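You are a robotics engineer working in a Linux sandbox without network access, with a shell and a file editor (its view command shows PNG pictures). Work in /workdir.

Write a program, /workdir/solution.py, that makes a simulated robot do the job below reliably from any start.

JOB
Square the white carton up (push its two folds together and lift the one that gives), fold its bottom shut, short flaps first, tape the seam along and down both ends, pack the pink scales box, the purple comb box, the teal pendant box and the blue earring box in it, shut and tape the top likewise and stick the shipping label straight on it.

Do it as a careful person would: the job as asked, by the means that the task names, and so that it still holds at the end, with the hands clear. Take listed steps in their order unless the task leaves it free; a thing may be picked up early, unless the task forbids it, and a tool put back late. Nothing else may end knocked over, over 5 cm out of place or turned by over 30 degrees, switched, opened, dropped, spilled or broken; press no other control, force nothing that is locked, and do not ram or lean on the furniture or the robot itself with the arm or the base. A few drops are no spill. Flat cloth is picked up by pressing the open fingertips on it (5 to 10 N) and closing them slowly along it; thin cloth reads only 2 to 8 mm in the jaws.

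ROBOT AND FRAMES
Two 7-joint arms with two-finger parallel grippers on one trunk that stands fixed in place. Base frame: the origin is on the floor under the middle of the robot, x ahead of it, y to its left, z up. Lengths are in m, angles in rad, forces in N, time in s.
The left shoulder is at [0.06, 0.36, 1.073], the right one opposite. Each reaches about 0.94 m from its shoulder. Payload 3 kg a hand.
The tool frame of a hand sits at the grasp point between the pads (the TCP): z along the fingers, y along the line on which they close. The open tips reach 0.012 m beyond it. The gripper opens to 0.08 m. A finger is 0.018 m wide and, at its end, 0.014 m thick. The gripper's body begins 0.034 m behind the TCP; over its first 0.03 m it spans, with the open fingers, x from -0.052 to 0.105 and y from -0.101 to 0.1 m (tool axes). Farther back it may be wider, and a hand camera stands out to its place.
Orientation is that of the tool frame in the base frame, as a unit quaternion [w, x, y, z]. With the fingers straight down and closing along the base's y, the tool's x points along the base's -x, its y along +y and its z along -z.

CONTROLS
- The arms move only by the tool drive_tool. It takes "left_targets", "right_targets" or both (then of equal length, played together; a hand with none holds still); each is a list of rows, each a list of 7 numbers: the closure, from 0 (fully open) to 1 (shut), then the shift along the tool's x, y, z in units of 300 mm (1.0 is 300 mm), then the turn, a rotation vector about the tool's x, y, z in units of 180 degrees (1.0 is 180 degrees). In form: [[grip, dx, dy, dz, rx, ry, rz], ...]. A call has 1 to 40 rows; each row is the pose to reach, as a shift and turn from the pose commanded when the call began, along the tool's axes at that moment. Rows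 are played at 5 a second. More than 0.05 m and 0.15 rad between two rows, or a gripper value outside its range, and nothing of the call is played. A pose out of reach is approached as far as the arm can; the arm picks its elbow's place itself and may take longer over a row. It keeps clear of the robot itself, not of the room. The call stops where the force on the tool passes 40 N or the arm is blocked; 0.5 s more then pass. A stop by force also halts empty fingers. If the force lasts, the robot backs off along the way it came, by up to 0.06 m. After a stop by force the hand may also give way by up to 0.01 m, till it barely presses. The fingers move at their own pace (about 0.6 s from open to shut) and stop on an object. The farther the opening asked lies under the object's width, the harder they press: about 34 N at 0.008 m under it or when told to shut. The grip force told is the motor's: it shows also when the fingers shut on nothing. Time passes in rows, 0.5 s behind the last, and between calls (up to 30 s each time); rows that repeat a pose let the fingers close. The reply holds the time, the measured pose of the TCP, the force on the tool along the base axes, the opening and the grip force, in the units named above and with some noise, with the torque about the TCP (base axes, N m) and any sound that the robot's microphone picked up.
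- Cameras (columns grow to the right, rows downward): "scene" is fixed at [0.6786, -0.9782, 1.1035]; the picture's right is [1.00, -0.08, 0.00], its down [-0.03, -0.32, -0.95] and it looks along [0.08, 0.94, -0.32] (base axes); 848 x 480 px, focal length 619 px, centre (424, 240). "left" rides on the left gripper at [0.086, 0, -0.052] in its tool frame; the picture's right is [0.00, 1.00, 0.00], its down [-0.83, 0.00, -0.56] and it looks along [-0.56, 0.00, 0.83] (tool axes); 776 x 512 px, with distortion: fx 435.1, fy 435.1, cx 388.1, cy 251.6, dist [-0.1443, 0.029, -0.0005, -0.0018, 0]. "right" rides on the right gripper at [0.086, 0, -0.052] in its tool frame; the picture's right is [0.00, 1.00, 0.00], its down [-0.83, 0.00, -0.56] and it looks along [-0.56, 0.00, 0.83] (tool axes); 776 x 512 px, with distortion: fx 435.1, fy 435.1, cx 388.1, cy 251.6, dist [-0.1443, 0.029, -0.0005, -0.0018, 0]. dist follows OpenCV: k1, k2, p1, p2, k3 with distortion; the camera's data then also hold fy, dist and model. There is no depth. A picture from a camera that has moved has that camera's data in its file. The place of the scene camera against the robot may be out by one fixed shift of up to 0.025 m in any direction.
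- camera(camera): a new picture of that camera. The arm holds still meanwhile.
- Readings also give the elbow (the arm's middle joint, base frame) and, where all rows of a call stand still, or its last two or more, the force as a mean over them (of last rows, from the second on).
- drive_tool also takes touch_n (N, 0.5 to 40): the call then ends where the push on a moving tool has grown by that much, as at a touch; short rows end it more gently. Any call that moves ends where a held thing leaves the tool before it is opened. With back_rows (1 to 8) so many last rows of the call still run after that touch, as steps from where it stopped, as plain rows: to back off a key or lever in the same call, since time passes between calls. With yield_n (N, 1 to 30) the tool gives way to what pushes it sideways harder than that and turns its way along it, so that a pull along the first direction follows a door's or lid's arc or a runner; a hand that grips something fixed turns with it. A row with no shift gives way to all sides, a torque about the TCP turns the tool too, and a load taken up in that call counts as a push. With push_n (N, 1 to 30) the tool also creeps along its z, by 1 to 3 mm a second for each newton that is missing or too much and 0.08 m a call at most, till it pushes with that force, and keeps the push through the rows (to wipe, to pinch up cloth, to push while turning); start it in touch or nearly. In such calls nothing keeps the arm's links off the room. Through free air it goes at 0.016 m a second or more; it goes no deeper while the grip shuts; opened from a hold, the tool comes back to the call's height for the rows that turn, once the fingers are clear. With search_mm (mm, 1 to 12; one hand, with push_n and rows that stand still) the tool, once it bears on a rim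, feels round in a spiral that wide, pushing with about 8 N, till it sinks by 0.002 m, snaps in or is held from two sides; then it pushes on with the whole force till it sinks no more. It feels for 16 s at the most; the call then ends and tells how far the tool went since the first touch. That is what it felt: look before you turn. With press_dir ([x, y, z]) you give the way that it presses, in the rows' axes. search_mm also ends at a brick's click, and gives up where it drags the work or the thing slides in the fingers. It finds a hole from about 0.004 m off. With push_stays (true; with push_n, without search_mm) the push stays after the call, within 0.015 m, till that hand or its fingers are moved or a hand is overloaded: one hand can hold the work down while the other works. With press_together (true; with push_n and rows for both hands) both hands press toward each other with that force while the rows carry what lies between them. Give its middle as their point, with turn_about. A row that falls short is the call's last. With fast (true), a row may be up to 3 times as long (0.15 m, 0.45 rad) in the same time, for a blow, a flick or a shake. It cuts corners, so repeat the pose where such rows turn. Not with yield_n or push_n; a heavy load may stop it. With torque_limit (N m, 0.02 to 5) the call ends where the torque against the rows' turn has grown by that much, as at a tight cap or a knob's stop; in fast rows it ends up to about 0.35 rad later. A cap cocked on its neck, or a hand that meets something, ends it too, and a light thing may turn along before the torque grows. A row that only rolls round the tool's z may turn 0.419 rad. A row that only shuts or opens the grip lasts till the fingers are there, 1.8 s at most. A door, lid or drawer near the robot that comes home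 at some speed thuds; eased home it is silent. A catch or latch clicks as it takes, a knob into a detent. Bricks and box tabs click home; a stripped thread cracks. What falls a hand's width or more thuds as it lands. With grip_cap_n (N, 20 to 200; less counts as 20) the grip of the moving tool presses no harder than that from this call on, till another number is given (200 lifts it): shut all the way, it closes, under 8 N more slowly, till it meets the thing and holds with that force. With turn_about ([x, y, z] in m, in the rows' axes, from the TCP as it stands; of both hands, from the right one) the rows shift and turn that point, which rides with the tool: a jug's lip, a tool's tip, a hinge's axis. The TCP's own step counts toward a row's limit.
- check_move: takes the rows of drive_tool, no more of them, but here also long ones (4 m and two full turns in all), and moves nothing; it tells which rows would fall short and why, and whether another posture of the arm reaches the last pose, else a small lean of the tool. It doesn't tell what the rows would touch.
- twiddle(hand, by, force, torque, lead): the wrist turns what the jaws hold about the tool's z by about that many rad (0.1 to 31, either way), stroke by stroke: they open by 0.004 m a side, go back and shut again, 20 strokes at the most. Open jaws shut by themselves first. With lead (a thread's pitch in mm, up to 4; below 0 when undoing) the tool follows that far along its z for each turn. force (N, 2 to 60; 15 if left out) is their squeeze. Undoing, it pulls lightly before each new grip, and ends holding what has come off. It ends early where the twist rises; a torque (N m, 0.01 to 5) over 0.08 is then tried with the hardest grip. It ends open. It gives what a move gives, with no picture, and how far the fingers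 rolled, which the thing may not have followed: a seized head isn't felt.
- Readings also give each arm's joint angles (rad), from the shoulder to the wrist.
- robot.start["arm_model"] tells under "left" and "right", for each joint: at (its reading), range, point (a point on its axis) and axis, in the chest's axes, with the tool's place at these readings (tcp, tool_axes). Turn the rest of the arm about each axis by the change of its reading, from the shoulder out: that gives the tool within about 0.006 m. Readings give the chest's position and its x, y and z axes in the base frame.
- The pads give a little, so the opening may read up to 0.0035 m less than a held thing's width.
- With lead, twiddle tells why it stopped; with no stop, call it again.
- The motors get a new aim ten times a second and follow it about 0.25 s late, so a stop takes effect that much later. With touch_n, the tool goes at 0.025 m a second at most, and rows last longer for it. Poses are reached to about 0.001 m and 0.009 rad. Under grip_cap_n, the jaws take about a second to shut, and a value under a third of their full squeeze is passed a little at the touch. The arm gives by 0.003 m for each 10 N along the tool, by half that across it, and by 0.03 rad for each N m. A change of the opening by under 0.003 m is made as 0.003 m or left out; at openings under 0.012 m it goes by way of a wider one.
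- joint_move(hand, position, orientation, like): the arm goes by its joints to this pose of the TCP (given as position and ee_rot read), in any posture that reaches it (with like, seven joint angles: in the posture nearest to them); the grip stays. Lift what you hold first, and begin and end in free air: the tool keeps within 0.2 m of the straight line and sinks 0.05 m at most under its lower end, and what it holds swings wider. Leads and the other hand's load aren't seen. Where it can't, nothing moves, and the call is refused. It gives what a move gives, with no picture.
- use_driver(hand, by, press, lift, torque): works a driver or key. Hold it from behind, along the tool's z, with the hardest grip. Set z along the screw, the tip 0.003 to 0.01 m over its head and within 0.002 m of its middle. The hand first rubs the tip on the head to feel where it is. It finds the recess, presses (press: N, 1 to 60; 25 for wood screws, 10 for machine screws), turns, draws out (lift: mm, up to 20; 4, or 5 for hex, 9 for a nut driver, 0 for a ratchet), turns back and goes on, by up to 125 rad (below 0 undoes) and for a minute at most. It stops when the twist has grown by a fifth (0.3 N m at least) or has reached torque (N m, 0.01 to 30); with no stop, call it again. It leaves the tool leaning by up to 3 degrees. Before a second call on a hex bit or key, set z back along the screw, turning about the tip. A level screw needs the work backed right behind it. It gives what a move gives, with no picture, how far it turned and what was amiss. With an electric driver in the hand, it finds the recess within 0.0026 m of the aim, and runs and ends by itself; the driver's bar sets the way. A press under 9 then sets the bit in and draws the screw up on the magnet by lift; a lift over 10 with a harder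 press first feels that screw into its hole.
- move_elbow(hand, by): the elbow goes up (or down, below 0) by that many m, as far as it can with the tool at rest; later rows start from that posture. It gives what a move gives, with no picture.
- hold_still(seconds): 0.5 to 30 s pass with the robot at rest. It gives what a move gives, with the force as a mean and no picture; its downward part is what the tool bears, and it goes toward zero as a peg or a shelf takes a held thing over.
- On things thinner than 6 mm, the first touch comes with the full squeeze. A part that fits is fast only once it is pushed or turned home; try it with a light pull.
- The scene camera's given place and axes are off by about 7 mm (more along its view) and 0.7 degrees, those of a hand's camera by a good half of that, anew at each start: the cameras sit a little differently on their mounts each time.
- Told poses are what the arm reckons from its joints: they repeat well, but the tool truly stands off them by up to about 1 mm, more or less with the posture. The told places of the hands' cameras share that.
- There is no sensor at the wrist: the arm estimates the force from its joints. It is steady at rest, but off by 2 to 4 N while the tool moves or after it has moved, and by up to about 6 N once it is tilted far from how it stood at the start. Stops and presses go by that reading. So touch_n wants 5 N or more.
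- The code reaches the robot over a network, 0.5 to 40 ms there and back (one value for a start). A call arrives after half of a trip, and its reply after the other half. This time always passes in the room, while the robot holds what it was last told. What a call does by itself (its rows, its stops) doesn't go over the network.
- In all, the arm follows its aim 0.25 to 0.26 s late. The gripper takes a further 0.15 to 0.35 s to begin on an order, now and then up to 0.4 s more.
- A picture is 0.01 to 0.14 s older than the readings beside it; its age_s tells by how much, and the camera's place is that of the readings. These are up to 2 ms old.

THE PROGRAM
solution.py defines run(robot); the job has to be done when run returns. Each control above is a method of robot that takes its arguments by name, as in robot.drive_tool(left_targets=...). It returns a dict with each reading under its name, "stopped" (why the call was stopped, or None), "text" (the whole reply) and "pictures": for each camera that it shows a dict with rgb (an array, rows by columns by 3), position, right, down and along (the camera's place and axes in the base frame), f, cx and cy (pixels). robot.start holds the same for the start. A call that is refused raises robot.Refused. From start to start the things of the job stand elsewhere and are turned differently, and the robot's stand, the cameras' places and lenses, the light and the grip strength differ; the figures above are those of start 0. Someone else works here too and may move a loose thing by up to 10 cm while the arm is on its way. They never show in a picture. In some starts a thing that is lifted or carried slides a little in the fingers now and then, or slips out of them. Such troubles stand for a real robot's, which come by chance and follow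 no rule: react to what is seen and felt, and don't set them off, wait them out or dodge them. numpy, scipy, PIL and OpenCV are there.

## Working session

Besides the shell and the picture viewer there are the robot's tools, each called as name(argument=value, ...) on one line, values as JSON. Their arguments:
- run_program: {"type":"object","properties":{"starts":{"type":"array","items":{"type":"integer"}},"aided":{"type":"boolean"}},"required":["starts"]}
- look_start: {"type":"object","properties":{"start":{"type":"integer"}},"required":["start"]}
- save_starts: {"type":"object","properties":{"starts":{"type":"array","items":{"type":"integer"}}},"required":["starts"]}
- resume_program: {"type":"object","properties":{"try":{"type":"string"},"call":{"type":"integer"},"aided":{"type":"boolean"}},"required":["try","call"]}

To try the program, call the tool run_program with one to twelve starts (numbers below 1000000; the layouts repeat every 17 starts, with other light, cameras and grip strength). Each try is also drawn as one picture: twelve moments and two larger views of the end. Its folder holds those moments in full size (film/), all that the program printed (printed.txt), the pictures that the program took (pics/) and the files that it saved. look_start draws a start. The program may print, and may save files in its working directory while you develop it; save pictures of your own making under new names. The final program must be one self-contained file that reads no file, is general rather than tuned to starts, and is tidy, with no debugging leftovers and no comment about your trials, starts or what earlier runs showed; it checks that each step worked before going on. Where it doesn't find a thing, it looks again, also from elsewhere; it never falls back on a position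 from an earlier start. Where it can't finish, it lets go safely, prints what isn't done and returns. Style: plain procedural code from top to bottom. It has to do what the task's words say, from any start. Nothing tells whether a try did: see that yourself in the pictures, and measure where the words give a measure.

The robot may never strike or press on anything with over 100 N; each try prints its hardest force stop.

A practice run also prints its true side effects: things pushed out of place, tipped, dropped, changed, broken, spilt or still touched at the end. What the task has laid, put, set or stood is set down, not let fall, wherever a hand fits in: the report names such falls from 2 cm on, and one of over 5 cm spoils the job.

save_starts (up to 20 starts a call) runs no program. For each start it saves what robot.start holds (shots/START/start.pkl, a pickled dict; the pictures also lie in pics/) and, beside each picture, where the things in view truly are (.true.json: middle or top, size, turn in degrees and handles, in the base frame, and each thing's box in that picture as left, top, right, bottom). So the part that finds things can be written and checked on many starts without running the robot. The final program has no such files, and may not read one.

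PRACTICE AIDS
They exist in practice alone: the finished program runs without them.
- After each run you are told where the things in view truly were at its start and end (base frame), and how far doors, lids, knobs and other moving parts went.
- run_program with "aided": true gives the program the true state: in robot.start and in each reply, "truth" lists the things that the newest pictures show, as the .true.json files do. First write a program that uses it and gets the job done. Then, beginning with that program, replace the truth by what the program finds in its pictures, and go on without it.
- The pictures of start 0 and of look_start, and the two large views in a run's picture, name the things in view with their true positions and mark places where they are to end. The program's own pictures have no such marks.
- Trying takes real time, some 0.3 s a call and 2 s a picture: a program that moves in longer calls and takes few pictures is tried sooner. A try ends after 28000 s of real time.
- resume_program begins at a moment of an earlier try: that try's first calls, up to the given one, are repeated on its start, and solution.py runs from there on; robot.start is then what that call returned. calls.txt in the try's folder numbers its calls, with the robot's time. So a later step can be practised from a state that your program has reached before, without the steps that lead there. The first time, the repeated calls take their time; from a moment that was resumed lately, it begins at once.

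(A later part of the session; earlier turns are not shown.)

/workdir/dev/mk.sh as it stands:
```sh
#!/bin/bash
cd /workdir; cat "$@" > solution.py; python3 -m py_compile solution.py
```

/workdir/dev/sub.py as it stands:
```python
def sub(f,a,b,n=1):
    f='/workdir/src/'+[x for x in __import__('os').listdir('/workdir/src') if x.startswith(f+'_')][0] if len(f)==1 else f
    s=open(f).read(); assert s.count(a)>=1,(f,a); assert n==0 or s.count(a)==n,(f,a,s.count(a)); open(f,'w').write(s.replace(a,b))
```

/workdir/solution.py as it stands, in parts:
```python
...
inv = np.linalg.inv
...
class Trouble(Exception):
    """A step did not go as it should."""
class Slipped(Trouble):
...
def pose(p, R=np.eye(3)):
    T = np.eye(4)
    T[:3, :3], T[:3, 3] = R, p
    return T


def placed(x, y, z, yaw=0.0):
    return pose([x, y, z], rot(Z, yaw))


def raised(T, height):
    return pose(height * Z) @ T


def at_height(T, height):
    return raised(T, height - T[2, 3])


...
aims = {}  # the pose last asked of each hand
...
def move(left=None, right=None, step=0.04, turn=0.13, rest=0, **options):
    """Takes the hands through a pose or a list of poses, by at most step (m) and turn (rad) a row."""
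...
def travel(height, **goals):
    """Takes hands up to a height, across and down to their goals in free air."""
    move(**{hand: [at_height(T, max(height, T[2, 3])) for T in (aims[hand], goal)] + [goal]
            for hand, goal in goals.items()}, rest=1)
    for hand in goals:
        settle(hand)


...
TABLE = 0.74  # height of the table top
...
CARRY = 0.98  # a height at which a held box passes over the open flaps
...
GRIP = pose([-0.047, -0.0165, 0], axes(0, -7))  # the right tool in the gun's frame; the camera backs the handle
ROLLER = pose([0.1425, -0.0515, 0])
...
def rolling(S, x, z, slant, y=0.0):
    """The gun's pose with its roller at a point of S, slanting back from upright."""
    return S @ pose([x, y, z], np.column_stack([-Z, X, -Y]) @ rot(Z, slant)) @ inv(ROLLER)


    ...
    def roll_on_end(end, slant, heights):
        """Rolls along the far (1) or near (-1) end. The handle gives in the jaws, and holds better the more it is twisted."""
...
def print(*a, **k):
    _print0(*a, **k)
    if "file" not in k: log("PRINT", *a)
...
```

```bash
cd /workdir; cat src/c_vis.py src/d_things.py
```

```text
# ---------------------------------------------------------------- seeing

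CAMERA = pose([0.0864, 0, -0.0522], rot(Y, -34.22) @ rot(Z, 90))
# Each hue begins at one colour and is full at another; colours are log(red / green), log(blue / green).
HUES = {"pink": ((0.09, 0.04), (0.23, 0.1)), "purple": ((0.105, 0.16), (0.27, 0.42)),
        "teal": ((0.12, -0.28), (-0.16, -0.19)), "blue": ((-0.08, 0.115), (-0.21, 0.3)),
        "brown": ((0.1, -0.2), (0.22, -0.44))}


def project(view, points):
    """The pixels (column, row) of points in the base frame; NaN behind the camera or far outside."""
    p = (points - view["eye"][:3, 3]) @ view["eye"][:3, :3]
    depth = np.where(p[..., 2] > 0.01, p[..., 2], np.nan)
    x, y = p[..., 0] / depth, p[..., 1] / depth
    r2 = x * x + y * y
    k1, k2, p1, p2, k3 = view["dist"]
    k = np.where(r2 < 2.0, 1 + r2 * (k1 + r2 * (k2 + r2 * k3)), np.nan)
    return (view["cx"] + view["f"] * (x * k + 2 * p1 * x * y + p2 * (r2 + 2 * x * x)),
            view["cy"] + view["fy"] * (y * k + 2 * p2 * x * y + p1 * (r2 + 2 * y * y)))


def sample(view, layer, points):
    """A layer's values at the points; NaN outside the picture and behind the fingers."""
    u, v = np.nan_to_num(project(view, points), nan=-9.0)
    return map_coordinates(view[layer], [v, u], order=1, cval=np.nan)


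def make_view(picture, opening, camera):
    """Turns a hand camera's picture into one layer per colour. The fingers' grey, as first seen, is the white."""
    view = {k: picture[k] for k in ("f", "fy", "cx", "cy", "dist")}
    told = pose(picture["position"], np.column_stack([picture[k] for k in ("right", "down", "along")]))
    view["tool"] = tool = told @ inv(CAMERA)
    view["eye"] = tool @ camera["mount"] @ CAMERA
    r, g, b = np.log(cv2.GaussianBlur(picture["rgb"].astype(np.float32), (0, 0), 0.8) + 4).transpose(2, 0, 1)
    view.update(red=r - g, yellow=b - g, light=g)
    greys = apply(tool, [[0.0096, side * (opening / 2 + y), z] for side in (1, -1)
                         for y in (0.0105, 0.0115, 0.0125) for z in (-0.003, 0, 0.003)])
    u, v, light = (view[k] - camera.setdefault(k, np.nanmedian(sample(view, k, greys)))
                   for k in ("red", "yellow", "light"))
    fingers = np.zeros(g.shape, np.uint8)
    for side in (1, -1):
        corners = [[x, side * (opening / 2 + y), z] for x in (-0.011, 0.012)
                   for y, z in ((-0.002, 0.012), (0.016, 0.012), (-0.002, -0.04), (0.032, -0.03))]
        pixels = np.column_stack(project(view, apply(tool, corners)))
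        cv2.fillConvexPoly(fingers, cv2.convexHull(np.int32(pixels[np.isfinite(pixels[:, 0])])), 1)
    hidden = np.where(fingers > 0, np.nan, 0)
    grey = np.clip(2 - np.hypot(u - 0.03, v + 0.04) / 0.1, 0, 1)
    view["pad"] = np.clip(np.median(g) + 0.3 - g, 0, 1)
    view["black"] = np.clip(-0.3 - light, 0, 0.7) / 0.7 + hidden
    view["white"] = grey * np.clip(light + 1.9, 0, 0.7) / 0.7 + hidden
    view["paper"] = grey * np.clip(light + 0.7, 0, 0.7) / 0.7 + hidden
    for name, (begin, full) in HUES.items():
        (a, b), du, dv = np.subtract(full, begin), u - begin[0], v - begin[1]
        view[name] = np.clip((du * a + dv * b - 1.5 * abs(du * b - dv * a)) / (a * a + b * b), 0, 1) + hidden
    return view


def prism(colour, corners, bottom, top, spacing=0.008):
    """An upright prism as points on its edges, each with the normals of the two faces that meet there."""
    a = np.array([[x, y, 0.0] for x, y in corners])
    b = np.roll(a, -1, axis=0)
    normals = [unit(np.cross(q - p, Z)) for p, q in zip(a, b)]
    points = []
    for i, (p, q) in enumerate(zip(a, b)):
        for start, end, other in ((p + top * Z, q + top * Z, Z), (p + bottom * Z, q + bottom * Z, -Z),
                                  (p + bottom * Z, p + top * Z, normals[i - 1])):
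            n = round(norm(end - start) / spacing)
            points += [(start + (k + 0.5) / n * (end - start), normals[i], other) for k in range(n)]
    return (colour, *np.array(points).transpose(1, 0, 2))


def block(colour, size, middle=(0, 0, 0), spacing=0.008):
    (x, y, z), (a, b, c) = middle, np.asarray(size) / 2
    return prism(colour, [(x - a, y - b), (x + a, y - b), (x + a, y + b), (x - a, y + b)], z - c, z + c, spacing)


def drum(colour, x, y, radius, bottom, top):
    angles = np.linspace(0, 2 * np.pi, 20, endpoint=False)
    return prism(colour, np.column_stack([x + radius * np.cos(angles), y + radius * np.sin(angles)]), bottom, top,
                 min(0.008, radius / 2))


def contrast(views, model, poses, reach):
    """For each pose, from 0 to 1: how much of the model's colour ends just at its outline."""
    R, t = poses[:, :3, :3], poses[:, None, :3, 3]
    total = seen = outline = 0
    for view in views:
        eye = (view["eye"][:3, 3] - t) @ R
        for colour, points, first, second in model:
            rim = (((eye - points) * first).sum(2) > 0) != (((eye - points) * second).sum(2) > 0)
            out = reach * (first + second) / (1 + (first * second).sum(1, keepdims=True))
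            inside, outside = (sample(view, colour, p @ R.transpose(0, 2, 1) + t) for p in (points - out, points + out))
            valid = rim & np.isfinite(inside - outside)
            total = total + np.where(valid, inside - outside, 0).sum(1)
            seen, outline = seen + valid.sum(1), outline + rim.sum(1)
    return total / np.maximum(seen, 0.6 * outline / len(views))


def refine(views, model, T, reach, free=(0, 1, 5)):
    """The pose near T whose outline fits best, and how well. free: shifts along and turns about T's axes."""
    lever = max(norm(part[1], axis=1).max() for part in model)

    def moved(values):
        change = np.zeros(6)
        change[list(free)] = values
        return T @ pose(change[:3], Rotation.from_rotvec(change[3:] / lever).as_matrix())

    fine = max(0.0003, 0.003 * min(norm(view["eye"][:3, 3] - T[:3, 3]) for view in views))
    best = np.zeros(len(free))
    for reach in np.geomspace(reach, fine, 4):
        simplex = best + reach * np.vstack([np.zeros(len(free)), np.eye(len(free))])
        best = minimize(lambda v: -sum(contrast(views, model, moved(v)[None], reach * s)[0] for s in (0.5, 1)), best,
                        method="Nelder-Mead",
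                        options=dict(initial_simplex=simplex, xatol=reach / 12, fatol=1, maxfev=60 * len(free))).x
    return moved(best), contrast(views, model, moved(best)[None], max(2 * fine, 0.002))[0]


def search(views, model, middle, radius, yaws, step):
    """The best upright pose of the model within radius of middle, and how well it fits."""
    colour, points = model[0][:2]
    anchor = points.mean(0)
    offsets = np.arange(-radius, radius + 1e-6, step)
    spots = np.array([middle + x * X + y * Y + anchor[2] * Z for x in offsets for y in offsets])
    patch = np.array([[x, y, 0] for x in (-1, 0, 1) for y in (-1, 0, 1)]) * step * 1.5
    filled = np.max([np.nan_to_num(sample(view, colour, spots[:, None] + patch)).mean(1) for view in views], axis=0)
    spots = spots[(filled > 0.3) | (norm((spots - middle)[:, :2], axis=1) < 2 * step)]
    turns = [rot(Z, yaw) for yaw in yaws]
    poses = np.array([pose(spot - R @ anchor, R) for spot in spots for R in turns])
    thinned = [(part[0], *(a[::max(1, len(a) // 80)] for a in part[1:])) for part in model]
    scores = np.concatenate([contrast(views, thinned, poses[i:i + 2000], step) for i in range(0, len(poses), 2000)])
    fits = []
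    for _ in range(3):
        T = poses[scores.argmax()]
        fits.append(refine(views, model, T, step))
        scores[(norm(poses[:, :3, 3] - T[:3, 3], axis=1) < 2.5 * step) & (poses[:, :3, 0] @ T[:3, 0] > 0.9)] = -1
    return max(fits, key=lambda fit: fit[1])


def calibrate(pictures, opening):
    """Finds how a hand's camera sits on its mount from the edges of the dark finger pads."""
    camera = {"mount": np.eye(4)}
    views = [make_view(picture, opening, camera) for picture in pictures]
    view = dict(views[0], pad=np.min([view["pad"] for view in views], axis=0))
    edges = [(np.multiply([x, opening / 2 + y, z], [1, side, 1]), first, second)
             for side in (1, -1) for k in np.linspace(0, 1, 6)
             for x, y, z, first, second in ((0.0096, 0.003 + 0.004 * k, 0.0094, X, Z),
                                            (-0.008, 0.001 + 0.005 * k, -0.0056, -X, -Z),
                                            (0.0096, 0.0091, 0.012 * k - 0.0046, X, side * Y),
                                            (0.013 * k - 0.0062, 0.0083, -0.0056, -Z, side * Y))]
    pads = [("pad", *np.array(edges).transpose(1, 0, 2))]
    steps = np.arange(-0.0135, 0.014, 0.0015)
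    poses = np.array([view["tool"] @ pose([x, y, z]) for x in steps for y in steps for z in steps])
    seen, _ = refine([view], pads, poses[contrast([view], pads, poses, 0.0015).argmax()], 0.0015, (0, 1, 2, 3))
    camera = {"mount": inv(seen) @ view["tool"]}
    make_view(pictures[0], opening, camera)
    return camera


# ---------------------------------------------------------------- the things on the table

TABLE = 0.74  # height of the table top
BOXES = {"pink": (0.1, 0.055, 0.032), "purple": (0.11, 0.05, 0.024), "teal": (0.07, 0.05, 0.028),
         "blue": (0.055, 0.05, 0.03)}

# The carton's lowest and highest corner at each stage, from the middle of its walls.
SHAPES = {"flat": ([-0.136, -0.207, -0.007], [0.136, 0.207, 0.003]),
          "lying": ([-0.136, -0.0888, -0.1235], [0.136, 0.0888, 0.1235]),
          "standing": ([-0.1235, -0.0888, -0.136], [0.1235, 0.0888, 0.136]),
          "bottom up": ([-0.1235, -0.0888, -0.136], [0.1235, 0.0888, 0.0535]),
          "on end": ([-0.136, -0.0888, -0.1235], [0.0535, 0.0888, 0.1235]),
          "open": ([-0.1235, -0.0888, -0.052], [0.1235, 0.0888, 0.136]),
          "shut": ([-0.1235, -0.0888, -0.052], [0.1235, 0.0888, 0.0535])}

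# What each thing looks like, and the room it takes as blocks (lowest and highest corner), in its own frame.
models = {name: [block(name, size)] for name, size in BOXES.items()}
models["gun"] = [drum("teal", 0.0345, 0.0092, 0.0365, 0.0259, 0.026),
                 block("teal", (0.121, 0.019, 0.032), (-0.092, -0.017, 0), 0.006)]
models["label"] = [block("paper", (0.114, 0.076, 0.0002), spacing=0.004),
                   block("black", (0.118, 0.12, 0.075), (0.03, 0, -0.0375), 0.016)]
solids = {name: [(-np.array(size) / 2, np.array(size) / 2)] for name, size in BOXES.items()}
solids["gun"] = [([-0.153, -0.028, -0.029], [-0.03, -0.005, 0.017]), ([-0.035, -0.045, -0.029], [0.09, 0.03, 0.029]),
                 ([-0.002, 0.03, -0.029], [0.074, 0.063, 0.029]), ([0.09, -0.063, -0.029], [0.154, 0.03, 0.029])]
solids["label"] = [([-0.03, -0.06, -0.075], [0.09, 0.06, 0.002]), ([-0.057, -0.04, -0.004], [-0.03, 0.04, 0.002])]

things = {}  # the poses of the things that are on the table
cameras = {}


def look(hand):
    ask("camera", camera=hand)
    return make_view(latest["pictures"][hand], width(hand), cameras[hand])


def see(name, views, radius=0.13):
    """Looks for a thing around its last place. Notes its pose and returns True if it is there."""
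    last = things[name]
    spread, step = {"gun": (180, 0.008), "label": (60, 0.008), "carton": (45, 0.012)}.get(name, (90, 0.008))
    best = search(views, models[name], last[:3, 3], radius, yaw_of(last) + np.arange(-spread, spread, 9), step)
    unmoved = refine(views, models[name], last, step / 2)
    found, fit = unmoved if unmoved[1] > max(0.45, best[1] - 0.1) else best
    if fit > 0.45:
        things[name] = found
    return fit > 0.45


def locate(name, hand, height=0.98):
    """Finds a thing from above its last place, else from places along the table."""
    x, y = things[name][:2, 3]
    spots = [(min(x - 0.02 - 0.8 * (height - 0.98), 0.74), y, height, 0.13)] + [(0.56, y + dy, 1.1, 0.45) for dy in (0, 0.18, -0.18)]
    for x, y, z, radius in spots:
        spot = pose([x, y, z], axes())
        if reachable(hand, spot):
            travel(height, **{hand: spot})
            view = look(hand)
            if see(name, [view], radius):
                return view
    raise Trouble(f"the {name} {'box ' * (name in BOXES)}is not to be seen")


def shape_carton(stage, T):
    """Notes the carton's stage and place. Flaps are narrower than their walls; those on top are left out."""
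    low, high = np.array(SHAPES[stage])
    colour, points, first, second = block("white", high - low, (low + high) / 2)
    along, up, top = {"flat": (1, 0, 1), "lying": (2, 0, 0.11), "on end": (2, 0, 0.11)}.get(stage, (0, 2, 0.048))
    points[abs(points[:, up]) > 0.054, along] *= 1 - 0.004 / high[along]
    if stage == "flat":  # it gapes a little toward its right fold
        points[:, 2] -= 0.02 * points[:, 1] * (points[:, 2] > -0.006)
    keep = points[:, 2] < top
    models["carton"] = [(colour, points[keep], first[keep], second[keep])]
    solids["carton"] = [(low, high)]
    things["carton"] = at_height(T, TABLE - low[2])


def locate_carton():
    """Both hands stand off at the erect carton's sides and look at it."""
    for height, lean, radius in ((0.93, 85, 0.12), (1.05, 68, 0.25)):
        x, y = things["carton"][:2, 3]
        spots = {hand: pose([x, min(y + side * 0.28, 0.17), height], axes(side * 90, lean)) for hand, side in SIDE.items()}
        tuck_elbow(spots["left"])
        travel(0, **spots)
        views = [look(hand) for hand in HANDS]
        rough, _ = search(views, models["carton"], things["carton"][:3, 3], radius, np.arange(-45, 45, 9), 0.012)
        (left, left_fit), (right, right_fit) = (refine([view], models["carton"], rough, 0.01) for view in views)
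        if min(left_fit, right_fit) > 0.4 and close(left, right, 0.035, 8):
            things["carton"] = between(left, right, 0.5)
            return things["carton"]
    raise Trouble("the carton does not have the shape it should")


def survey():
    """Calibrates the hand cameras and finds everything on the table."""
    pictures = {hand: [latest["pictures"][hand]] for hand in HANDS}
    for x, left, right in ((0.55, 0.3, -0.5), (0.62, 0.12, -0.26)):
        move(pose([x, left, 1.08], axes()), pose([x, right, 1.08], axes()), rest=1)
        for hand in HANDS:
            ask("camera", camera=hand)
            pictures[hand].append(latest["pictures"][hand])
    views = {}
    for hand in HANDS:
        cameras[hand] = calibrate(pictures[hand], width(hand))
        views[hand] = [make_view(picture, width(hand), cameras[hand]) for picture in pictures[hand][1:]]
    shape_carton("flat", placed(0.7, -0.2, 0))
    things["gun"] = placed(0.75, -0.5, TABLE + 0.029)
    things["label"] = placed(0.8, 0.15, TABLE + 0.075)
    things.update({name: placed(0.72, 0.2, TABLE + size[2] / 2) for name, size in BOXES.items()})
    for name in things:
        hand = "right" if name in ("carton", "gun") else "left"
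        if not see(name, views[hand], 0.3):
            locate(name, hand, 1.05)


# ---------------------------------------------------------------- keeping clear

def cloud(blocks, spacing=0.012):
    """Points that fill blocks."""
    return np.concatenate([np.stack(np.meshgrid(*[np.linspace(a, b, int((b - a) / spacing) + 2) for a, b in zip(*corners)]),
                                    axis=-1).reshape(-1, 3) for corners in blocks])


BODY = np.concatenate([cloud([([-0.025, -0.102, -0.11], [0.025, 0.102, -0.036]),
                              ([-0.052, -0.02, -0.098], [-0.025, 0.02, -0.058]),
                              ([0.025, -0.015, -0.072], [0.108, 0.015, -0.034])]),
                       cloud([([-0.045, -0.045, -0.22], [0.045, 0.045, -0.11])], 0.025)])
FINGER = cloud([([-0.009, 0, -0.015], [0.009, 0.014, 0.012]), ([-0.01, 0, -0.036], [0.01, 0.026, -0.018])])


def hand_points(T, opening):
    finger = FINGER + opening / 2 * Y
    return apply(T, np.concatenate([BODY, finger, finger * [1, -1, 1]]))


def obstacles(*names):
    return [(things[name], low, high) for name in names for low, high in solids[name]]


def others(name):
    """All that stands on the table but one thing, and the board at the table's far side."""
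    return obstacles(*(other for other in things if other != name)) + [(np.eye(4), [0.96, -0.45, 0], [2, 0.1, 2])]


def gap(points, blocks):
    """The least distance of points from blocks; below 0 where they reach into one."""
    least = np.inf
    for T, low, high in blocks:
        local = (points - T[:3, 3]) @ T[:3, :3]
        outside = np.maximum(low - local, local - high)
        least = min(least, (norm(np.maximum(outside, 0), axis=1) + np.minimum(outside.max(1), 0)).min())
    return least
```

```bash
cd /workdir; cat src/f_carton.py src/h_run.py; cat src/mk.sh; cat dev/sum.sh dev/tr.sh dev/tp.sh
```

```text
# ---------------------------------------------------------------- squaring and turning the carton

def at_folds(F, left, right, leans=(8, -12), depths=(0.008, 0.008)):
    """Both hands' poses with the fingers' inner edges, so far from their tips, at points (y, z) over the table."""
    return [at_height(F, TABLE) @ tips([0, *point], axes(side * 90, lean), (0.009, 0, 0.012 - depth))
            for side, point, lean, depth in zip((1, -1), (left, right), leans, depths)]


def squeeze():
    return (force("left")[1] - force("right")[1]) / 2


def locate_flat():
    y = things["carton"][1, 3]
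    travel(1, **{hand: pose([0.6, y + side * 0.19, 1], axes()) for hand, side in SIDE.items()})
    if not see("carton", [look(hand) for hand in HANDS]):
        park("left")
        locate("carton", "right", 1.08)


def lay_out():
    """Slides the flat carton, and any box in its way, so that there is room at both folds and at the work place."""
    fixed, outline = obstacles("gun", "label"), cloud(solids["carton"], 0.02)

    def worth(F):
        hands = np.concatenate([hand_points(T, 0.05) for T in at_folds(F, (0.216, 0.01), (-0.216, 0.01))])
        points = np.concatenate([hands, apply(F, outline)])
        crowding = sum(max(F[1, 3] + 0.3 - things[name][1, 3], 0) for name in BOXES)
        return min(gap(points, fixed), 0.015) - 0.02 * crowding - 0.01 * abs(F[1, 3] - WORK[1, 3]) - 0.0005 * abs(yaw_of(F))

    for _ in range(4):
        F = things["carton"]
        goal = max((placed(WORK[0, 3], y, F[2, 3], yaw) for y in np.arange(-0.33, -0.1, 0.005) for yaw in (0, -5, 5)), key=worth)
        clear_boxes([(goal, [-0.145, -0.21, -1], [0.145, 0.212, 0.01]), (goal, [-0.05, 0, -1], [0.05, 0.245, 0.01]),
                     (WORK, [-0.14, -0.1, 0], [0.24, 0.105, 0.93])])
        if close(F, goal, 0.008, 3):
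            return
        grip(0.004, 0.004)
        pair = [tips(apply(F, [-0.02, side * 0.155, 0.011]), rot(Y, -12) @ axes(side * 58)) for side in (1, -1)]
        travel(0.92, left=raised(pair[0], 0.07), right=raised(pair[1], 0.07))
        for hand, T in zip(HANDS, pair):
            move(**{hand: raised(T, 0.008)}, step=0.006, touch_n=8)
            move(**{hand: raised(aims[hand], -0.02)}, step=0.002, touch_n=5)
        pair = [raised(aims[hand], -0.003) for hand in HANDS]
        move_both([pair] + [[between(F, goal, share) @ inv(F) @ T for T in pair] for share in np.linspace(0.1, 1, 10)],
                  step=0.006, turn=0.04, rest=1)
        things["carton"] = goal
        locate_flat()
    raise Trouble("the flat carton could not be laid out")


# While the carton opens, its bottom corner stays on the table and both folds rise. Each line gives:
# the slope of the long and of the short wall, the hands' leans, how far along its wall each hand is,
# how deep below the fingertips each bears, how far the corner has slid, and the slack at each hand.
OPENING = np.array([[0, 0, 8, -12, 0.24, 0.17, 0.008, 0.008, 0, 0],
                    [0, 20, 8, -12, 0.24, 0.17, 0.008, 0.008, 0, 0],
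                    [0, 33, 12, -8, 0.24, 0.17, 0.008, 0.008, 0, 0.001],
                    [15, 40, 25, 8, 0.24, 0.17, 0.008, 0.008, 0.015, 0.003],
                    [26, 54, 38, 15, 0.24, 0.17, 0.008, 0.008, 0.05, 0.002],
                    [34, 66, 52, 25, 0.24, 0.17, 0.008, 0.008, 0.09, 0.003],
                    [45, 72, 65, 40, 0.235, 0.17, 0.004, 0.004, 0.13, 0.004],
                    [57, 75, 75, 58, 0.225, 0.165, 0, 0, 0.13, 0.004],
                    [68, 45, 78, 58, 0.225, 0.165, 0, 0, 0.13, 0.004],
                    [70, 20, 78, 52, 0.225, 0.165, 0, 0, 0.13, 0.004]])


def heading(degrees):
    return np.array([np.cos(np.radians(degrees)), np.sin(np.radians(degrees))])


def open_tube(F, half):
    """With fingers pressing both folds, half from F, opens the carton past square and leaves it lying. False if it stays flat."""
    def pair(long, short, left_lean, right_lean, left, right, left_depth, right_depth, slid, slack):
        corner = np.array([half - 0.24 + slid, 0.009])
        return at_folds(F, corner + left * heading(long) + [slack, 0],
                        corner + (right + 2 * half - 0.41) * heading(180 - short) - [slack, 0],
                        (left_lean, right_lean), (left_depth, right_depth))

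    def follow(lines):
        move_both([pair(*line) for a, b in zip(lines, lines[1:]) for line in np.linspace(a, b, 13)[1:]], rest=2)

    def upright(slope, slack):
        left = np.array([half - 0.106, 0.009]) + 0.225 * heading(slope)
        return at_folds(F, left, left + (0.1775 + slack) * heading(slope + 90), (85, 85), (0, 0))

    before = squeeze()
    follow(OPENING[:3])
    if squeeze() > before + 6:
        follow(OPENING[2::-1])
        move(*at_folds(F, (0.215, 0.012), (-0.215, 0.012)), step=0.004)
        return False
    follow(OPENING[2:8])
    inward = 0.012 * unit(aims["right"][:3, 3] - aims["left"][:3, 3])
    move(pose(inward) @ aims["left"], pose(-inward) @ aims["right"], step=0.0015, touch_n=6)
    ask("hold_still", seconds=4)
    follow(OPENING[7:])
    move(right=pose(-0.03 * Y) @ aims["right"], step=0.005)
    move(right=upright(90, 0.03)[1])
    move(left=[upright(slope, 0)[0] for slope in np.linspace(70, 90, 11)], rest=2)
    move(right=upright(90, -0.001)[1], step=0.005, rest=2)
    move(*(pose(0.03 * side * Y) @ aims[hand] for hand, side in SIDE.items()), step=0.005, rest=2)
    shape_carton("lying", F @ pose([0, half - 0.1945, 0]))
    return True


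def press_folds():
    """Brings the fingers against both folds of the flat carton. Returns its pose and the folds' distance from its middle."""
    for _ in range(4):
        lay_out()
        F = things["carton"]
        grip(0.05, 0.05)
        left, right = at_folds(F, (0.215, 0.07), (-0.215, 0.07))
        tuck_elbow(left)
        travel(0.95, left=left, right=right)
        see("carton", [look(hand) for hand in HANDS])
        if close(F, things["carton"], 0.012, 4):
            if not (move(*at_folds(F, (0.215, 0.025), (-0.215, 0.025)), step=0.015, touch_n=8)
                    or move(*at_folds(F, (0.215, 0.01), (-0.215, 0.01)), step=0.004, rest=2, touch_n=8)):
                for half in np.arange(0.209, 0.194, -0.002):
                    move(*at_folds(F, (half, 0.01), (-half, 0.01)), rest=2)
                    if squeeze() > 7:
                        return F, half
        locate_flat()
    raise Trouble("the fingers do not meet the carton's folds")


def square_up():
    if not any(open_tube(*press_folds()) for _ in range(4)):
        raise Trouble("neither fold gives")
    locate_carton()
    carry_carton("standing", WORK, 90, (0.05, 0), 90, 0.07)


def carry_carton(stage, goal, pitch, hold, lean, opening):
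    """Presses the long walls between both hands and moves the carton to goal, just over the table, pitching it forward.

    stage is what it then is; hold (x, z) and lean say where and how the fingers then bear on it.
    """
    K, corners = things["carton"], cloud([SHAPES[stage]], 1)

    def pair(share, half, lift):
        T = between(K, goal, share) @ pose([0, 0, 0], rot(Y, pitch * (share - 1)))
        T = raised(T, TABLE + lift - apply(T, corners)[:, 2].min())
        return [T @ tips([hold[0], side * half, hold[1]], axes(side * 90, lean), (0.009 * (lean < 90), 0, 0.012))
                for side in (1, -1)]

    grip(opening, opening)
    move_both([pair(0, 0.15, 0.05), pair(0, 0.125, 0)])
    move(*pair(0, 0.096, 0), step=0.008, rest=2)
    for half in np.arange(0.087, 0.08, -0.001):
        move(*pair(0, half, 0.003), step=0.002, rest=2)
        if squeeze() > 8:
            break
    else:
        raise Trouble("the fingers do not meet the carton's walls")
    move_both([pair(share, half, 0.013 if pitch else 0.005) for share in np.linspace(0, 1, 25)], step=0.012, rest=2)
    move(*pair(1, half, 0.002), step=0.003, rest=1)
    move(*pair(1, 0.11, 0.002), step=0.005, rest=1)
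    move(*pair(1, 0.15, 0.05))
    shape_carton(stage, goal)


def true_up(stage):
    """Finds the carton and, where need be, moves it back to the work place. Returns its pose."""
    for _ in range(4):
        K = locate_carton()
        if close(at_height(K, 0), WORK, 0.008, 2.5):
            return K
        carry_carton(stage, WORK, 0, (np.clip(WORK[0, 3] + 0.015 - K[0, 3], -0.07, 0), 0.044), 77, 0.07)
    raise Trouble("the carton does not stay in its place")


def turn_over():
    shape_carton("bottom up", things["carton"])
    locate_carton()
    carry_carton("on end", pose(0.055 * X) @ WORK, 90, (0.02, 0.015), 90, 0.03)
    locate_carton()
    carry_carton("open", WORK, 90, (0.022, 0.044), 77, 0.07)


# ---------------------------------------------------------------- folding

def fold_short_flaps(C):
    """Bends both end flaps far in, each with one finger of an open hand, so that they stay flat. C: between the creases."""
    def pair(inward, z, lean, pitch):
        return [C @ tips([end * (0.1218 - inward), 0, z], rot(Y, -pitch * (end > 0)) @ axes(-90 * end, lean), (0, -0.054, 0.012))
                for end in (-1, 1)]

    grip(0.08, 0.08)
    move(C @ pose([-0.18, 0.15, 0.15], axes(90, 30)), C @ pose([0.12, -0.16, 0.15], axes(-90, 30)))
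    move(*pair(-0.015, 0.115, 20, 25))
    move(*pair(-0.015, 0.072, 20, 22), step=0.01)
    move_both([pair(0.005, 0.072, 20, 20), pair(0.02, 0.069, 20, 18), pair(0.032, 0.062, 20, 16), pair(0.042, 0.045, 20, 14),
               pair(0.042, 0.02, 18, 10)], step=0.005, rest=1)
    blocked = move_both([pair(0.04, 0, 16, 5), pair(0.038, -0.036, 15, 0), pair(0.028, -0.037, 15, 0)], step=0.003, touch_n=25)
    ask("hold_still", seconds=3)  # the creases take a set
    move_both([pair(0.038, -0.025, 15, 0), pair(0.04, 0.02, 16, 5), pair(0.042, 0.1, 20, 12)], step=0.008)
    move(C @ pose([-0.15, 0.14, 0.13], axes(90, 40)), C @ pose([0.1, -0.14, 0.13], axes(-90, 40)))
    return not blocked


def fold_long_flaps(C):
    """Bends both long flaps down flat and lets them spring back half way. False if they jam."""
    def pair(angle, off):
        radius, lean = 0.065 - angle * 0.0001, 65 - 0.1 * max(angle - 45, 0)
        y, z = [0.0868, 0.001] + radius * heading(90 + angle) + (0.0108 + off) * heading(angle)
        return [C @ tips([-0.025 * side, side * y, z], axes(side * 90, lean), (0, 0, 0.005)) for side in (1, -1)]

    grip(0.05, 0.05)
    move_both([pair(0, 0.03), pair(0, 0.008)], rest=1)
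    reached = 0
    for angle in (45, 90):
        if move_both([pair(a, 0) for a in np.linspace(reached, angle, 12)], rest=3, touch_n=20):
            break
        reached = angle
    move_both([pair(a, 0.003) for a in np.linspace(reached, 0, 12)])
    return reached == 90


def spread_long_flaps(C):
    """Bends both long flaps back upright, so that the hands fit between them again."""
    grip(0.02, 0.02)
    for y, z, step in ((0.13, 0.15, 0.04), (0.045, 0.12, 0.04), (0.045, 0.068, 0.01), (0.09, 0.068, 0.005), (0.075, 0.15, 0.01)):
        move(*(C @ tips([-0.03 * side, side * y, z], axes(side * 90, 35)) for side in (1, -1)), step=step, rest=2)


def fold_flaps(stage):
    for attempt in range(3):
        if attempt:
            spread_long_flaps(raised(true_up(stage), 0.0505))
        C = raised(true_up(stage), 0.0505)
        if fold_short_flaps(C) and fold_long_flaps(C):
            return
    raise Trouble("the flaps do not fold down")


# ---------------------------------------------------------------- the job

STEPS = [("find the things", survey),
         ("square the carton up", square_up),
         ("fold the bottom shut", lambda: fold_flaps("standing")),
         ("tape the bottom", lambda: tape_seam("bottom up")),
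         ("turn the carton over", turn_over),
         ("pack the boxes", pack_boxes),
         ("fold the top shut", lambda: fold_flaps("open")),
         ("tape the top", lambda: tape_seam("shut")),
         ("stick the label on", stick_label)]


def let_go():
    """Sets down what a hand still holds, and lifts both hands clear."""
    for hand in HANDS:
        try:
            if jaws[hand] == 0 and width(hand) > 0.01:
                move(**{hand: at_height(aims[hand], TABLE + 0.02)}, step=0.005, touch_n=6)
                grip(**{hand: width(hand) + 0.015})
            move(**{hand: aims[hand] @ pose(-0.04 * Z)}, step=0.01)
            park(hand)
        except Trouble as trouble:
            print(f"The {hand} hand is not clear, because {trouble}.")


def run(robot):
    latest.update(robot.start, robot=robot)
    for hand in HANDS:
        aims[hand], jaws[hand] = tool(hand), 0.08
    for number, (_, step) in enumerate(STEPS):
        try:
            step()
        except Trouble as trouble:
            let_go()
            print(f"Stopped because {trouble}. Not done: {', '.join(name for name, _ in STEPS[number:])}.")
            return
    print("The carton is packed, taped and labelled.")
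#!/bin/bash
# mk.sh: final build. mk.sh dev [LAST] [extra.py]: with hooks
cd /workdir; cat src/[a-h]_*.py > solution.py
if [ "$1" = dev ]; then cat dev/hooks.py >> solution.py; echo "LAST, SCENE = ${2:-99}, True" >> solution.py; [ -n "$3" ] && cat $3 >> solution.py; fi
python3 -c "import solution" && wc -l solution.py
#!/bin/bash
# sum.sh RUN: one block per start: prints, stops, end
cd /workdir; for d in $(ls -d runs/$1_* | sort -V); do echo "== $d $(grep -E '^[0-9]+ t' $d/log.txt | tail -1 | cut -d' ' -f1,2) $(grep -E '^DONE' $d/log.txt)"; grep -E "PRINT|left the tool|passed its lim|REFUSED|blocked|thud|crack" $d/log.txt | sed -E 's/ [lr]\[.* e-?[0-9]+,[0-9]+//; s/; the commanded.*//' | cut -c1-${W:-170} | uniq -c; grep -a -A30 Traceback $d/printed.txt | tail -4; done
#!/bin/bash
# tr.sh RUN [n]: lines before TROUBLE of each start of a run
cd /workdir; for d in runs/$1_*; do echo "== $d"; grep -v "pic v\|^     =" $d/log.txt | grep -B${2:-3} -E "^TROUBLE|^DONE" | cut -c1-${W:-260}; grep -a -A30 Traceback $d/printed.txt | tail -5; done
#!/bin/bash
# tp.sh DIR [from] [to]: compact taping log
grep -E "roll|PRINT|handle|STEP|TROUBLE|heard|lay_tape" /workdir/runs/$1/log.txt | grep -v "pic v" | sed -E 's/ t[0-9]+ / /; s/\/roll:[0-9]+//; s/ e-?[0-9]+,[0-9]+//; s/roll_on_end/end/; s/press_top/top/; s/tape_seam\///; s/heard: //; s/, /,/g' | cut -c1-110 | awk -v a=${2:-0} -v b=${3:-9999} '{if ($1+0>0) n=$1+0} n>=a && n<=b'
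```

```bash
cd /workdir; PYTHONPATH=dev python3 - <<'E'
from sub import sub
sub('e', '''    travel(CARRY, left=at_height(K @ pose(0.028 * Y, R), CARRY))
    for _ in range(4):
        place = K @ pose([-0.001 * tilt, side * 0.028, bottom + hold + 0.0004 * tilt], R)
        move(left=at_height(place, CARRY - 0.02), rest=1)
        if not move(left=raised(place, 0.012), step=0.005, touch_n=9) or aims["left"][2, 3] < TABLE + 0.11:
            break
        # The camera is the first part to come down on a flap's edge; the hand's back meets the other flap later.
        K = K @ pose(0.005 * (-side if aims["left"][2, 3] > TABLE + 0.148 else side) * Y)
    else:
''', '''    place = K @ pose([-0.001 * tilt, side * 0.028, bottom + hold + 0.0004 * tilt], R)
    travel(CARRY, left=at_height(K @ pose(0.028 * Y, R), CARRY))
    for off in (0, -0.006, 0.006, -0.012, 0.012):  # the carton rocks on its seam, so its rim may stand to one side
        entry = pose(side * off * Y) @ place
        move(left=at_height(entry, CARRY - 0.02), rest=1)
        touched = move(left=[at_height(entry, TABLE + 0.12), raised(place, 0.012)], step=0.005, touch_n=9)
        if not touched or aims["left"][2, 3] < TABLE + 0.11:
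            break
    else:
''')
sub('g', '''        if "rip" not in sounds:
            raise Trouble("the tape does not take on the carton's end")
        return x, -end * twist
''', '''        return x, -end * twist
''')
sub('g', '''    x, _ = roll_on_end(1, -6, np.linspace(-0.05, -0.002, 5))
''', '''    x, _ = roll_on_end(1, -6, np.linspace(-0.05, -0.002, 5))
    if "rip" not in sounds:
        raise Trouble("the tape does not take on the carton's end")
''')
sub('g', '''    if aims["right"][1, 3] > -0.35:
        T = aims["right"] @ pose(0.025 * X)
''', '''    if aims["right"][0, 3] < 0.365:  # the arm cannot fold any further, so the gun first comes up about its roller
        roller = inv(GRIP) @ ROLLER
        move(right=aims["right"] @ roller @ placed(0, 0, 0, -20) @ inv(roller), step=0.008, turn=0.06)
    if aims["right"][1, 3] > -0.35:
        T = aims["right"] @ pose(0.025 * X)
''')
E
src/mk.sh dev
python3 - <<'E'
import solution as s, numpy as np
S=s.placed(0.645,-0.138,0.74+0.052+0.0535)
for x,z,sl in [(-0.06,0.008,42),(0.003-s.END,0.008,48),(-0.003-s.END,0.008,56),(-0.018-s.END,-0.016,56),(-0.008-s.END,-0.06,56),(-0.008-s.END,-0.06,45),(-0.008-s.END,-0.06,40),(-0.008-s.END,-0.06,36)]:
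    T=s.rolling(S,x,z,sl)@s.GRIP
    roller=s.inv(s.GRIP)@s.ROLLER
    T2=T@roller@s.placed(0,0,0,-20)@s.inv(roller)
    print(x,z,sl,T[:3,3].round(3),T2[:3,3].round(3))
E
dev/tp.sh 085_start37 | tail -42
```

```text
1369 solution.py
-0.06 0.008 42 [ 0.484 -0.138  1.018] [ 0.546 -0.138  1.042]
-0.1205 0.008 48 [ 0.407 -0.138  1.006] [ 0.466 -0.138  1.037]
-0.1265 0.008 56 [ 0.381 -0.138  0.988] [ 0.435 -0.138  1.027]
-0.1415 -0.016 56 [ 0.366 -0.138  0.964] [ 0.42  -0.138  1.003]
-0.1315 -0.06 56 [ 0.376 -0.138  0.92 ] [ 0.43  -0.138  0.959]
-0.1315 -0.06 45 [ 0.404 -0.138  0.944] [ 0.465 -0.138  0.972]
-0.1315 -0.06 40 [ 0.419 -0.138  0.953] [ 0.482 -0.138  0.976]
-0.1315 -0.06 36 [ 0.43  -0.138  0.959] [ 0.495 -0.138  0.977]
157 top r[739,-146,1144] F[0,-1,1] T-0.30 w22.1
158 top r[739,-146,1143] F[0,-1,1] T-0.39 w22.1
159 top r[738,-146,1142] F[0,-2,6] T-0.45 w22.1
160 lay_tape r[698,-146,1142] F[3,0,7] T-0.68 w22.1
161 lay_tape:1100 l[578,19,994] F[-1,0,0] T0.03 w63.8
162 lay_tape/grip:169 l[578,19,994] F[-1,1,0] T0.02 w79.8
163 lay_tape:1102 l[645,-79,956] F[-1,0,0] T-0.10 w79.8
164 lay_tape:1103 l[644,-79,944] F[-4,0,12] T0.00 w79.8
165 top r[560,-147,1123] F[2,1,2] T-0.33 w22.1 snap,rip
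166 top r[560,-146,1122] F[1,0,6] T-0.66 w22.1
167 top r[478,-148,1110] F[1,-2,0] T-0.47 w22.1 rip,rip,rip
168 top r[478,-147,1110] F[0,-2,4] T-0.79 w22.1
169 lay_tape r[400,-148,1097] F[1,1,1] T-0.75 w22.1 rip,rip,rip
170 lay_tape r[358,-148,1057] F[0,0,-1] T-0.12 w22.1
171 end r[362,-148,1057] F[0,-1,-2] T-0.14 w22.1
172 end r[364,-148,1057] F[0,-1,-3] T-0.18 w22.1
173 end r[366,-148,1057] F[-1,0,-2] T-0.07 w22.1
174 end r[368,-149,1057] F[-1,-1,-3] T0.11 w22.1
175 end r[368,-148,1057] F[-1,-1,-3] T0.12 w22.3
176 end r[368,-148,1057] F[-1,0,-3] T0.06 w22.9
177 end r[368,-148,1057] F[-2,0,-3] T0.17 w23.1
178 end r[367,-148,1057] F[-2,0,-3] T0.20 w23.5
179 end r[368,-148,1056] F[-3,1,-3] T0.25 w24.1
180 end r[368,-148,1056] F[-3,0,-2] T0.29 w24.8
181 end r[368,-148,1056] F[-4,0,-2] T0.28 w25.2
182 end r[367,-148,1057] F[-4,0,-3] T0.29 w26.0
183 end r[367,-148,1056] F[-4,0,-2] T0.39 w26.5
184 end r[367,-148,1056] F[-4,0,-2] T0.41 w27.1
185 end r[367,-148,1057] F[-3,0,-3] T0.42 w27.7
186 end r[367,-148,1046] F[-4,1,-1] T0.40 w27.9
187 end r[367,-148,1034] F[-4,1,-2] T0.55 w28.1
188 end r[366,-148,1024] F[-4,0,-2] T0.53 w28.3
189 end r[367,-148,1012] F[-5,0,-2] T0.50 w28.6
PRINT Laying the gun down,because the tape does not take on the carton's end.
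PRINT The tape gun is not back yet,because the arm stopped: a pose is out of reach.
PRINT The tape gun is not back yet,because the arm stopped: a pose is out of reach.
PRINT The tape gun is not back yet,because the arm stopped: a pose is out of reach.
PRINT The tape gun is not back yet,because the arm stopped: a pose is out of reach.
PRINT The tape gun is not back yet,because the arm stopped: a pose is out of reach.
PRINT The tape gun is not back yet,because the arm stopped: a pose is out of reach.
TROUBLE the tape gun could not be laid back [('<lambda>',1241),('tape_seam',1161),('return_gun',1147)]
PRINT TROUBLE tape the bottom the tape gun could not be laid back
```

```bash
cd /workdir; PYTHONPATH=dev python3 - <<'E'
from sub import sub
sub('g', '''    if aims["right"][0, 3] < 0.365:  # the arm cannot fold any further, so the gun first comes up about its roller
        roller = inv(GRIP) @ ROLLER
        move(right=aims["right"] @ roller @ placed(0, 0, 0, -20) @ inv(roller), step=0.008, turn=0.06)
    if aims["right"][1, 3] > -0.35:
        T = aims["right"] @ pose(0.025 * X)
        move(right=T, step=0.01)
''', '''    if aims["right"][1, 3] > -0.35:
        T, roller = aims["right"] @ pose(0.025 * X), inv(GRIP) @ ROLLER
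        if T[0, 3] < 0.368:  # the arm cannot fold up any further, so the gun comes upright about its roller
            T = T @ roller @ placed(0, 0, 0, -15) @ inv(roller)
        move(right=T, step=0.01, turn=0.06)
''')
E
src/mk.sh dev; cat dev/hooks.py
```

```text
1368 solution.py


# ======================= development hooks =======================
import sys, json, pickle, glob, time, traceback
LOG = open("log.txt", "w"); CK = open("ck.pkl", "wb"); D = {"n": 0, "calls": 0, "T": {}, "last": {}}
NAMES = {"pink": "pink scales box", "purple": "purple comb box", "teal": "teal pendant box", "blue": "blue earring box", "gun": "teal tape gun", "label": "shipping label"}
def log(*a): print(*a, file=LOG, flush=True)
def where():
    f = sys._getframe(2); out = []
    while f and f.f_code.co_name != "run":
        if f.f_code.co_name not in ("ask", "drive", "move", "move_both", "<listcomp>", "<lambda>", "<dictcomp>", "<genexpr>", "_ask", "_see", "_look", "_wrapped"): out.append(f)
        f = f.f_back
    return "/".join(g.f_code.co_name for g in out[:2][::-1]) + ":%d" % (out[0].f_lineno if out else 0)
def carton_text(T):
    c = T.get("white carton")
    return "" if not c else "C%s y%s t%s %s" % (c["centre"], c["yaw"], c["tilt"], " ".join("%s=%d" % ("".join(w[0].upper() if w == "back" else w[0] for w in k.split()[2:4]), round(t["now"])) for k, t in sorted(T.items()) if "now" in t and abs(t["now"]) > 1.5 and k.split()[2:4] not in (["back", "wall"], ["right", "wall"])))
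def truth_changes():
    T = D["T"] = {t["name"]: t for t in latest.get("truth") or []}; out = []
    now = {"carton": carton_text(T), **{k: "%s%s y%s t%s" % (k, T[n]["centre"], T[n]["yaw"], T[n]["tilt"]) for k, n in NAMES.items() if n in T}}
    for k, s in now.items():
        if s and D["last"].get(k) != s: out.append(s); D["last"][k] = s
    return "; ".join(out).replace(", ", " ").replace(" 0.", " .").replace("[0.", "[.").replace("-0.", "-.")
_ask0, _see0, _look0 = ask, see, look
def _ask(control, **a):
    D["calls"] += 1
    try: _ask0(control, **a)
    except Trouble as e: log("REFUSED", where(), e); raise
    ch = truth_changes()
    if control != "camera":
        hs = [h for h in HANDS if h + "_targets" in a] or HANDS
        extra = [l[:140] for l in latest["text"].split("\n") if not l.startswith(("left_", "right_", "chest", "t:", "truth", "left joints", "right joints")) and l.strip()]
        extra = ["TOUCH" if "as much as was asked" in l else l for l in extra]
        log("%d t%.0f %s" % (D["calls"], latest["t"], where()), *["%s%s F%s T%.2f w%.1f e%.0f,%.0f" % (h[0], np.round(np.array(latest[h + "_position"]) * 1000).astype(int).tolist(), np.round(force(h)).astype(int).tolist(), latest[h + "_wrist_torque"][1], width(h) * 1000, latest[h + "_elbow"][1] * 100, latest[h + "_elbow"][2] * 100) for h in hs], *extra)
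    if ch: log("     =", ch)
def _see(name, views, radius=0.13):
    t0 = time.process_time(); ok = _see0(name, views, radius); T = things[name]; t = D["T"].get(NAMES.get(name)); err = ""
    if t: err = "err %s %.0f" % (np.round((T[:3, 3] - t["centre"]) * 1000).astype(int), (yaw_of(T) - t["yaw"] + 45) % 90 - 45)
    log("   see", name, ok, "%.2f" % D.get("fit", 0), T[:2, 3].round(4), "%.1f" % yaw_of(T), err, "%.1fs" % (time.process_time() - t0))
    return ok
_search0 = search
def search(*a):
    r = _search0(*a); D["fit"] = r[1]; return r
def snap(cam, tag=""):
    ask("camera", camera=cam); keep(cam, tag)
def keep(cam, tag):
    D["n"] += 1; p = latest["pictures"][cam]; nm = "v%03d_%s_%s" % (D["n"], cam, tag)
    cv2.imwrite(nm + ".png", p["rgb"][..., ::-1])
    json.dump({**{k: np.asarray(v).tolist() for k, v in p.items() if k != "rgb"}, "truth": latest.get("truth"), "hands": {h: tool(h).tolist() for h in HANDS}, "opening": width(cam) if cam in HANDS else 0, "things": {k: v.tolist() for k, v in things.items()}, "camera": {k: np.asarray(v).tolist() for k, v in cameras.get(cam, {}).items()}}, open(nm + ".json", "w"))
    log("   pic", nm)
def _look(hand):
    v = _look0(hand); keep(hand, where().split("/")[-1].split(":")[0]); return v
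_refine0 = refine
def refine(views, model, *a):
    r = _refine0(views, model, *a)
    if sys._getframe(1).f_code.co_name == "<genexpr>": log("   fit %.2f" % r[1], r[0][:2, 3].round(4), "%.1f" % yaw_of(r[0]))
    return r
_print0 = print
def print(*a, **k):
    _print0(*a, **k)
    if "file" not in k: log("PRINT", *a)
_lc0 = locate_carton
def locate_carton():
    K = _lc0(); T = D["T"]; log("   carton seen", K[:2, 3].round(4), "%.1f" % yaw_of(K)); return K
_sh0 = see_handle
def see_handle():
    r = _sh0(); g = D["T"].get("teal tape gun"); log("   handle", (r[0][:3, 3] * 1000).round(), r[0][2, 0].round(3), "plate %.0f" % (r[1] * 1000), g and (apply(inv(tool("right")), g["centre"]) * 1000).round()); return r
ask, see, look = _ask, _see, _look
STATE = ("aims", "jaws", "things", "cameras", "models", "solids")
def run(robot):
    latest.update(robot.start, robot=robot); first = 0; t0 = time.time()
    for hand in HANDS: aims[hand], jaws[hand] = tool(hand), 0.08
    if latest["t"] > 0:
        best = None
        for f in sorted(glob.glob("/workdir/runs/*/ck.pkl")):
            with open(f, "rb") as fh:
                while True:
                    try: e = pickle.load(fh)
                    except Exception: break
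                    if abs(e["t"] - latest["t"]) < 20 and np.abs(np.array(e["at"]) - [latest[h + "_position"] for h in HANDS]).max() < 0.002 and (best is None or abs(e["t"] - latest["t"]) <= abs(best["t"] - latest["t"])): best = e
        first = best["step"]; D["calls"] = best["calls"]
        for k in STATE:
            if k in best: globals()[k].update(best[k])
    for number, (name, step) in list(enumerate(STEPS))[first:LAST]:
        pickle.dump({"step": number, "t": latest["t"], "calls": D["calls"], "at": [latest[h + "_position"] for h in HANDS], **{k: globals()[k] for k in STATE}}, CK); CK.flush()
        log("#### STEP %d %s at call %d t%.0f real %.0f" % (number, name, D["calls"], latest["t"], time.time() - t0))
        try:
            if number and SCENE: snap("scene", "step%d" % number)
            step()
        except Trouble as trouble:
            log("TROUBLE", trouble, [(f.name, f.lineno) for f in traceback.extract_tb(trouble.__traceback__)][1:]); log([latest[h + "_joint angles"] for h in HANDS], [latest[h + "_elbow"] for h in HANDS]); print("TROUBLE", name, trouble)
            snap("scene", "trouble"); snap("left", "trouble"); snap("right", "trouble"); return
    snap("scene", "end"); log("DONE real %.0f" % (time.time() - t0))
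```

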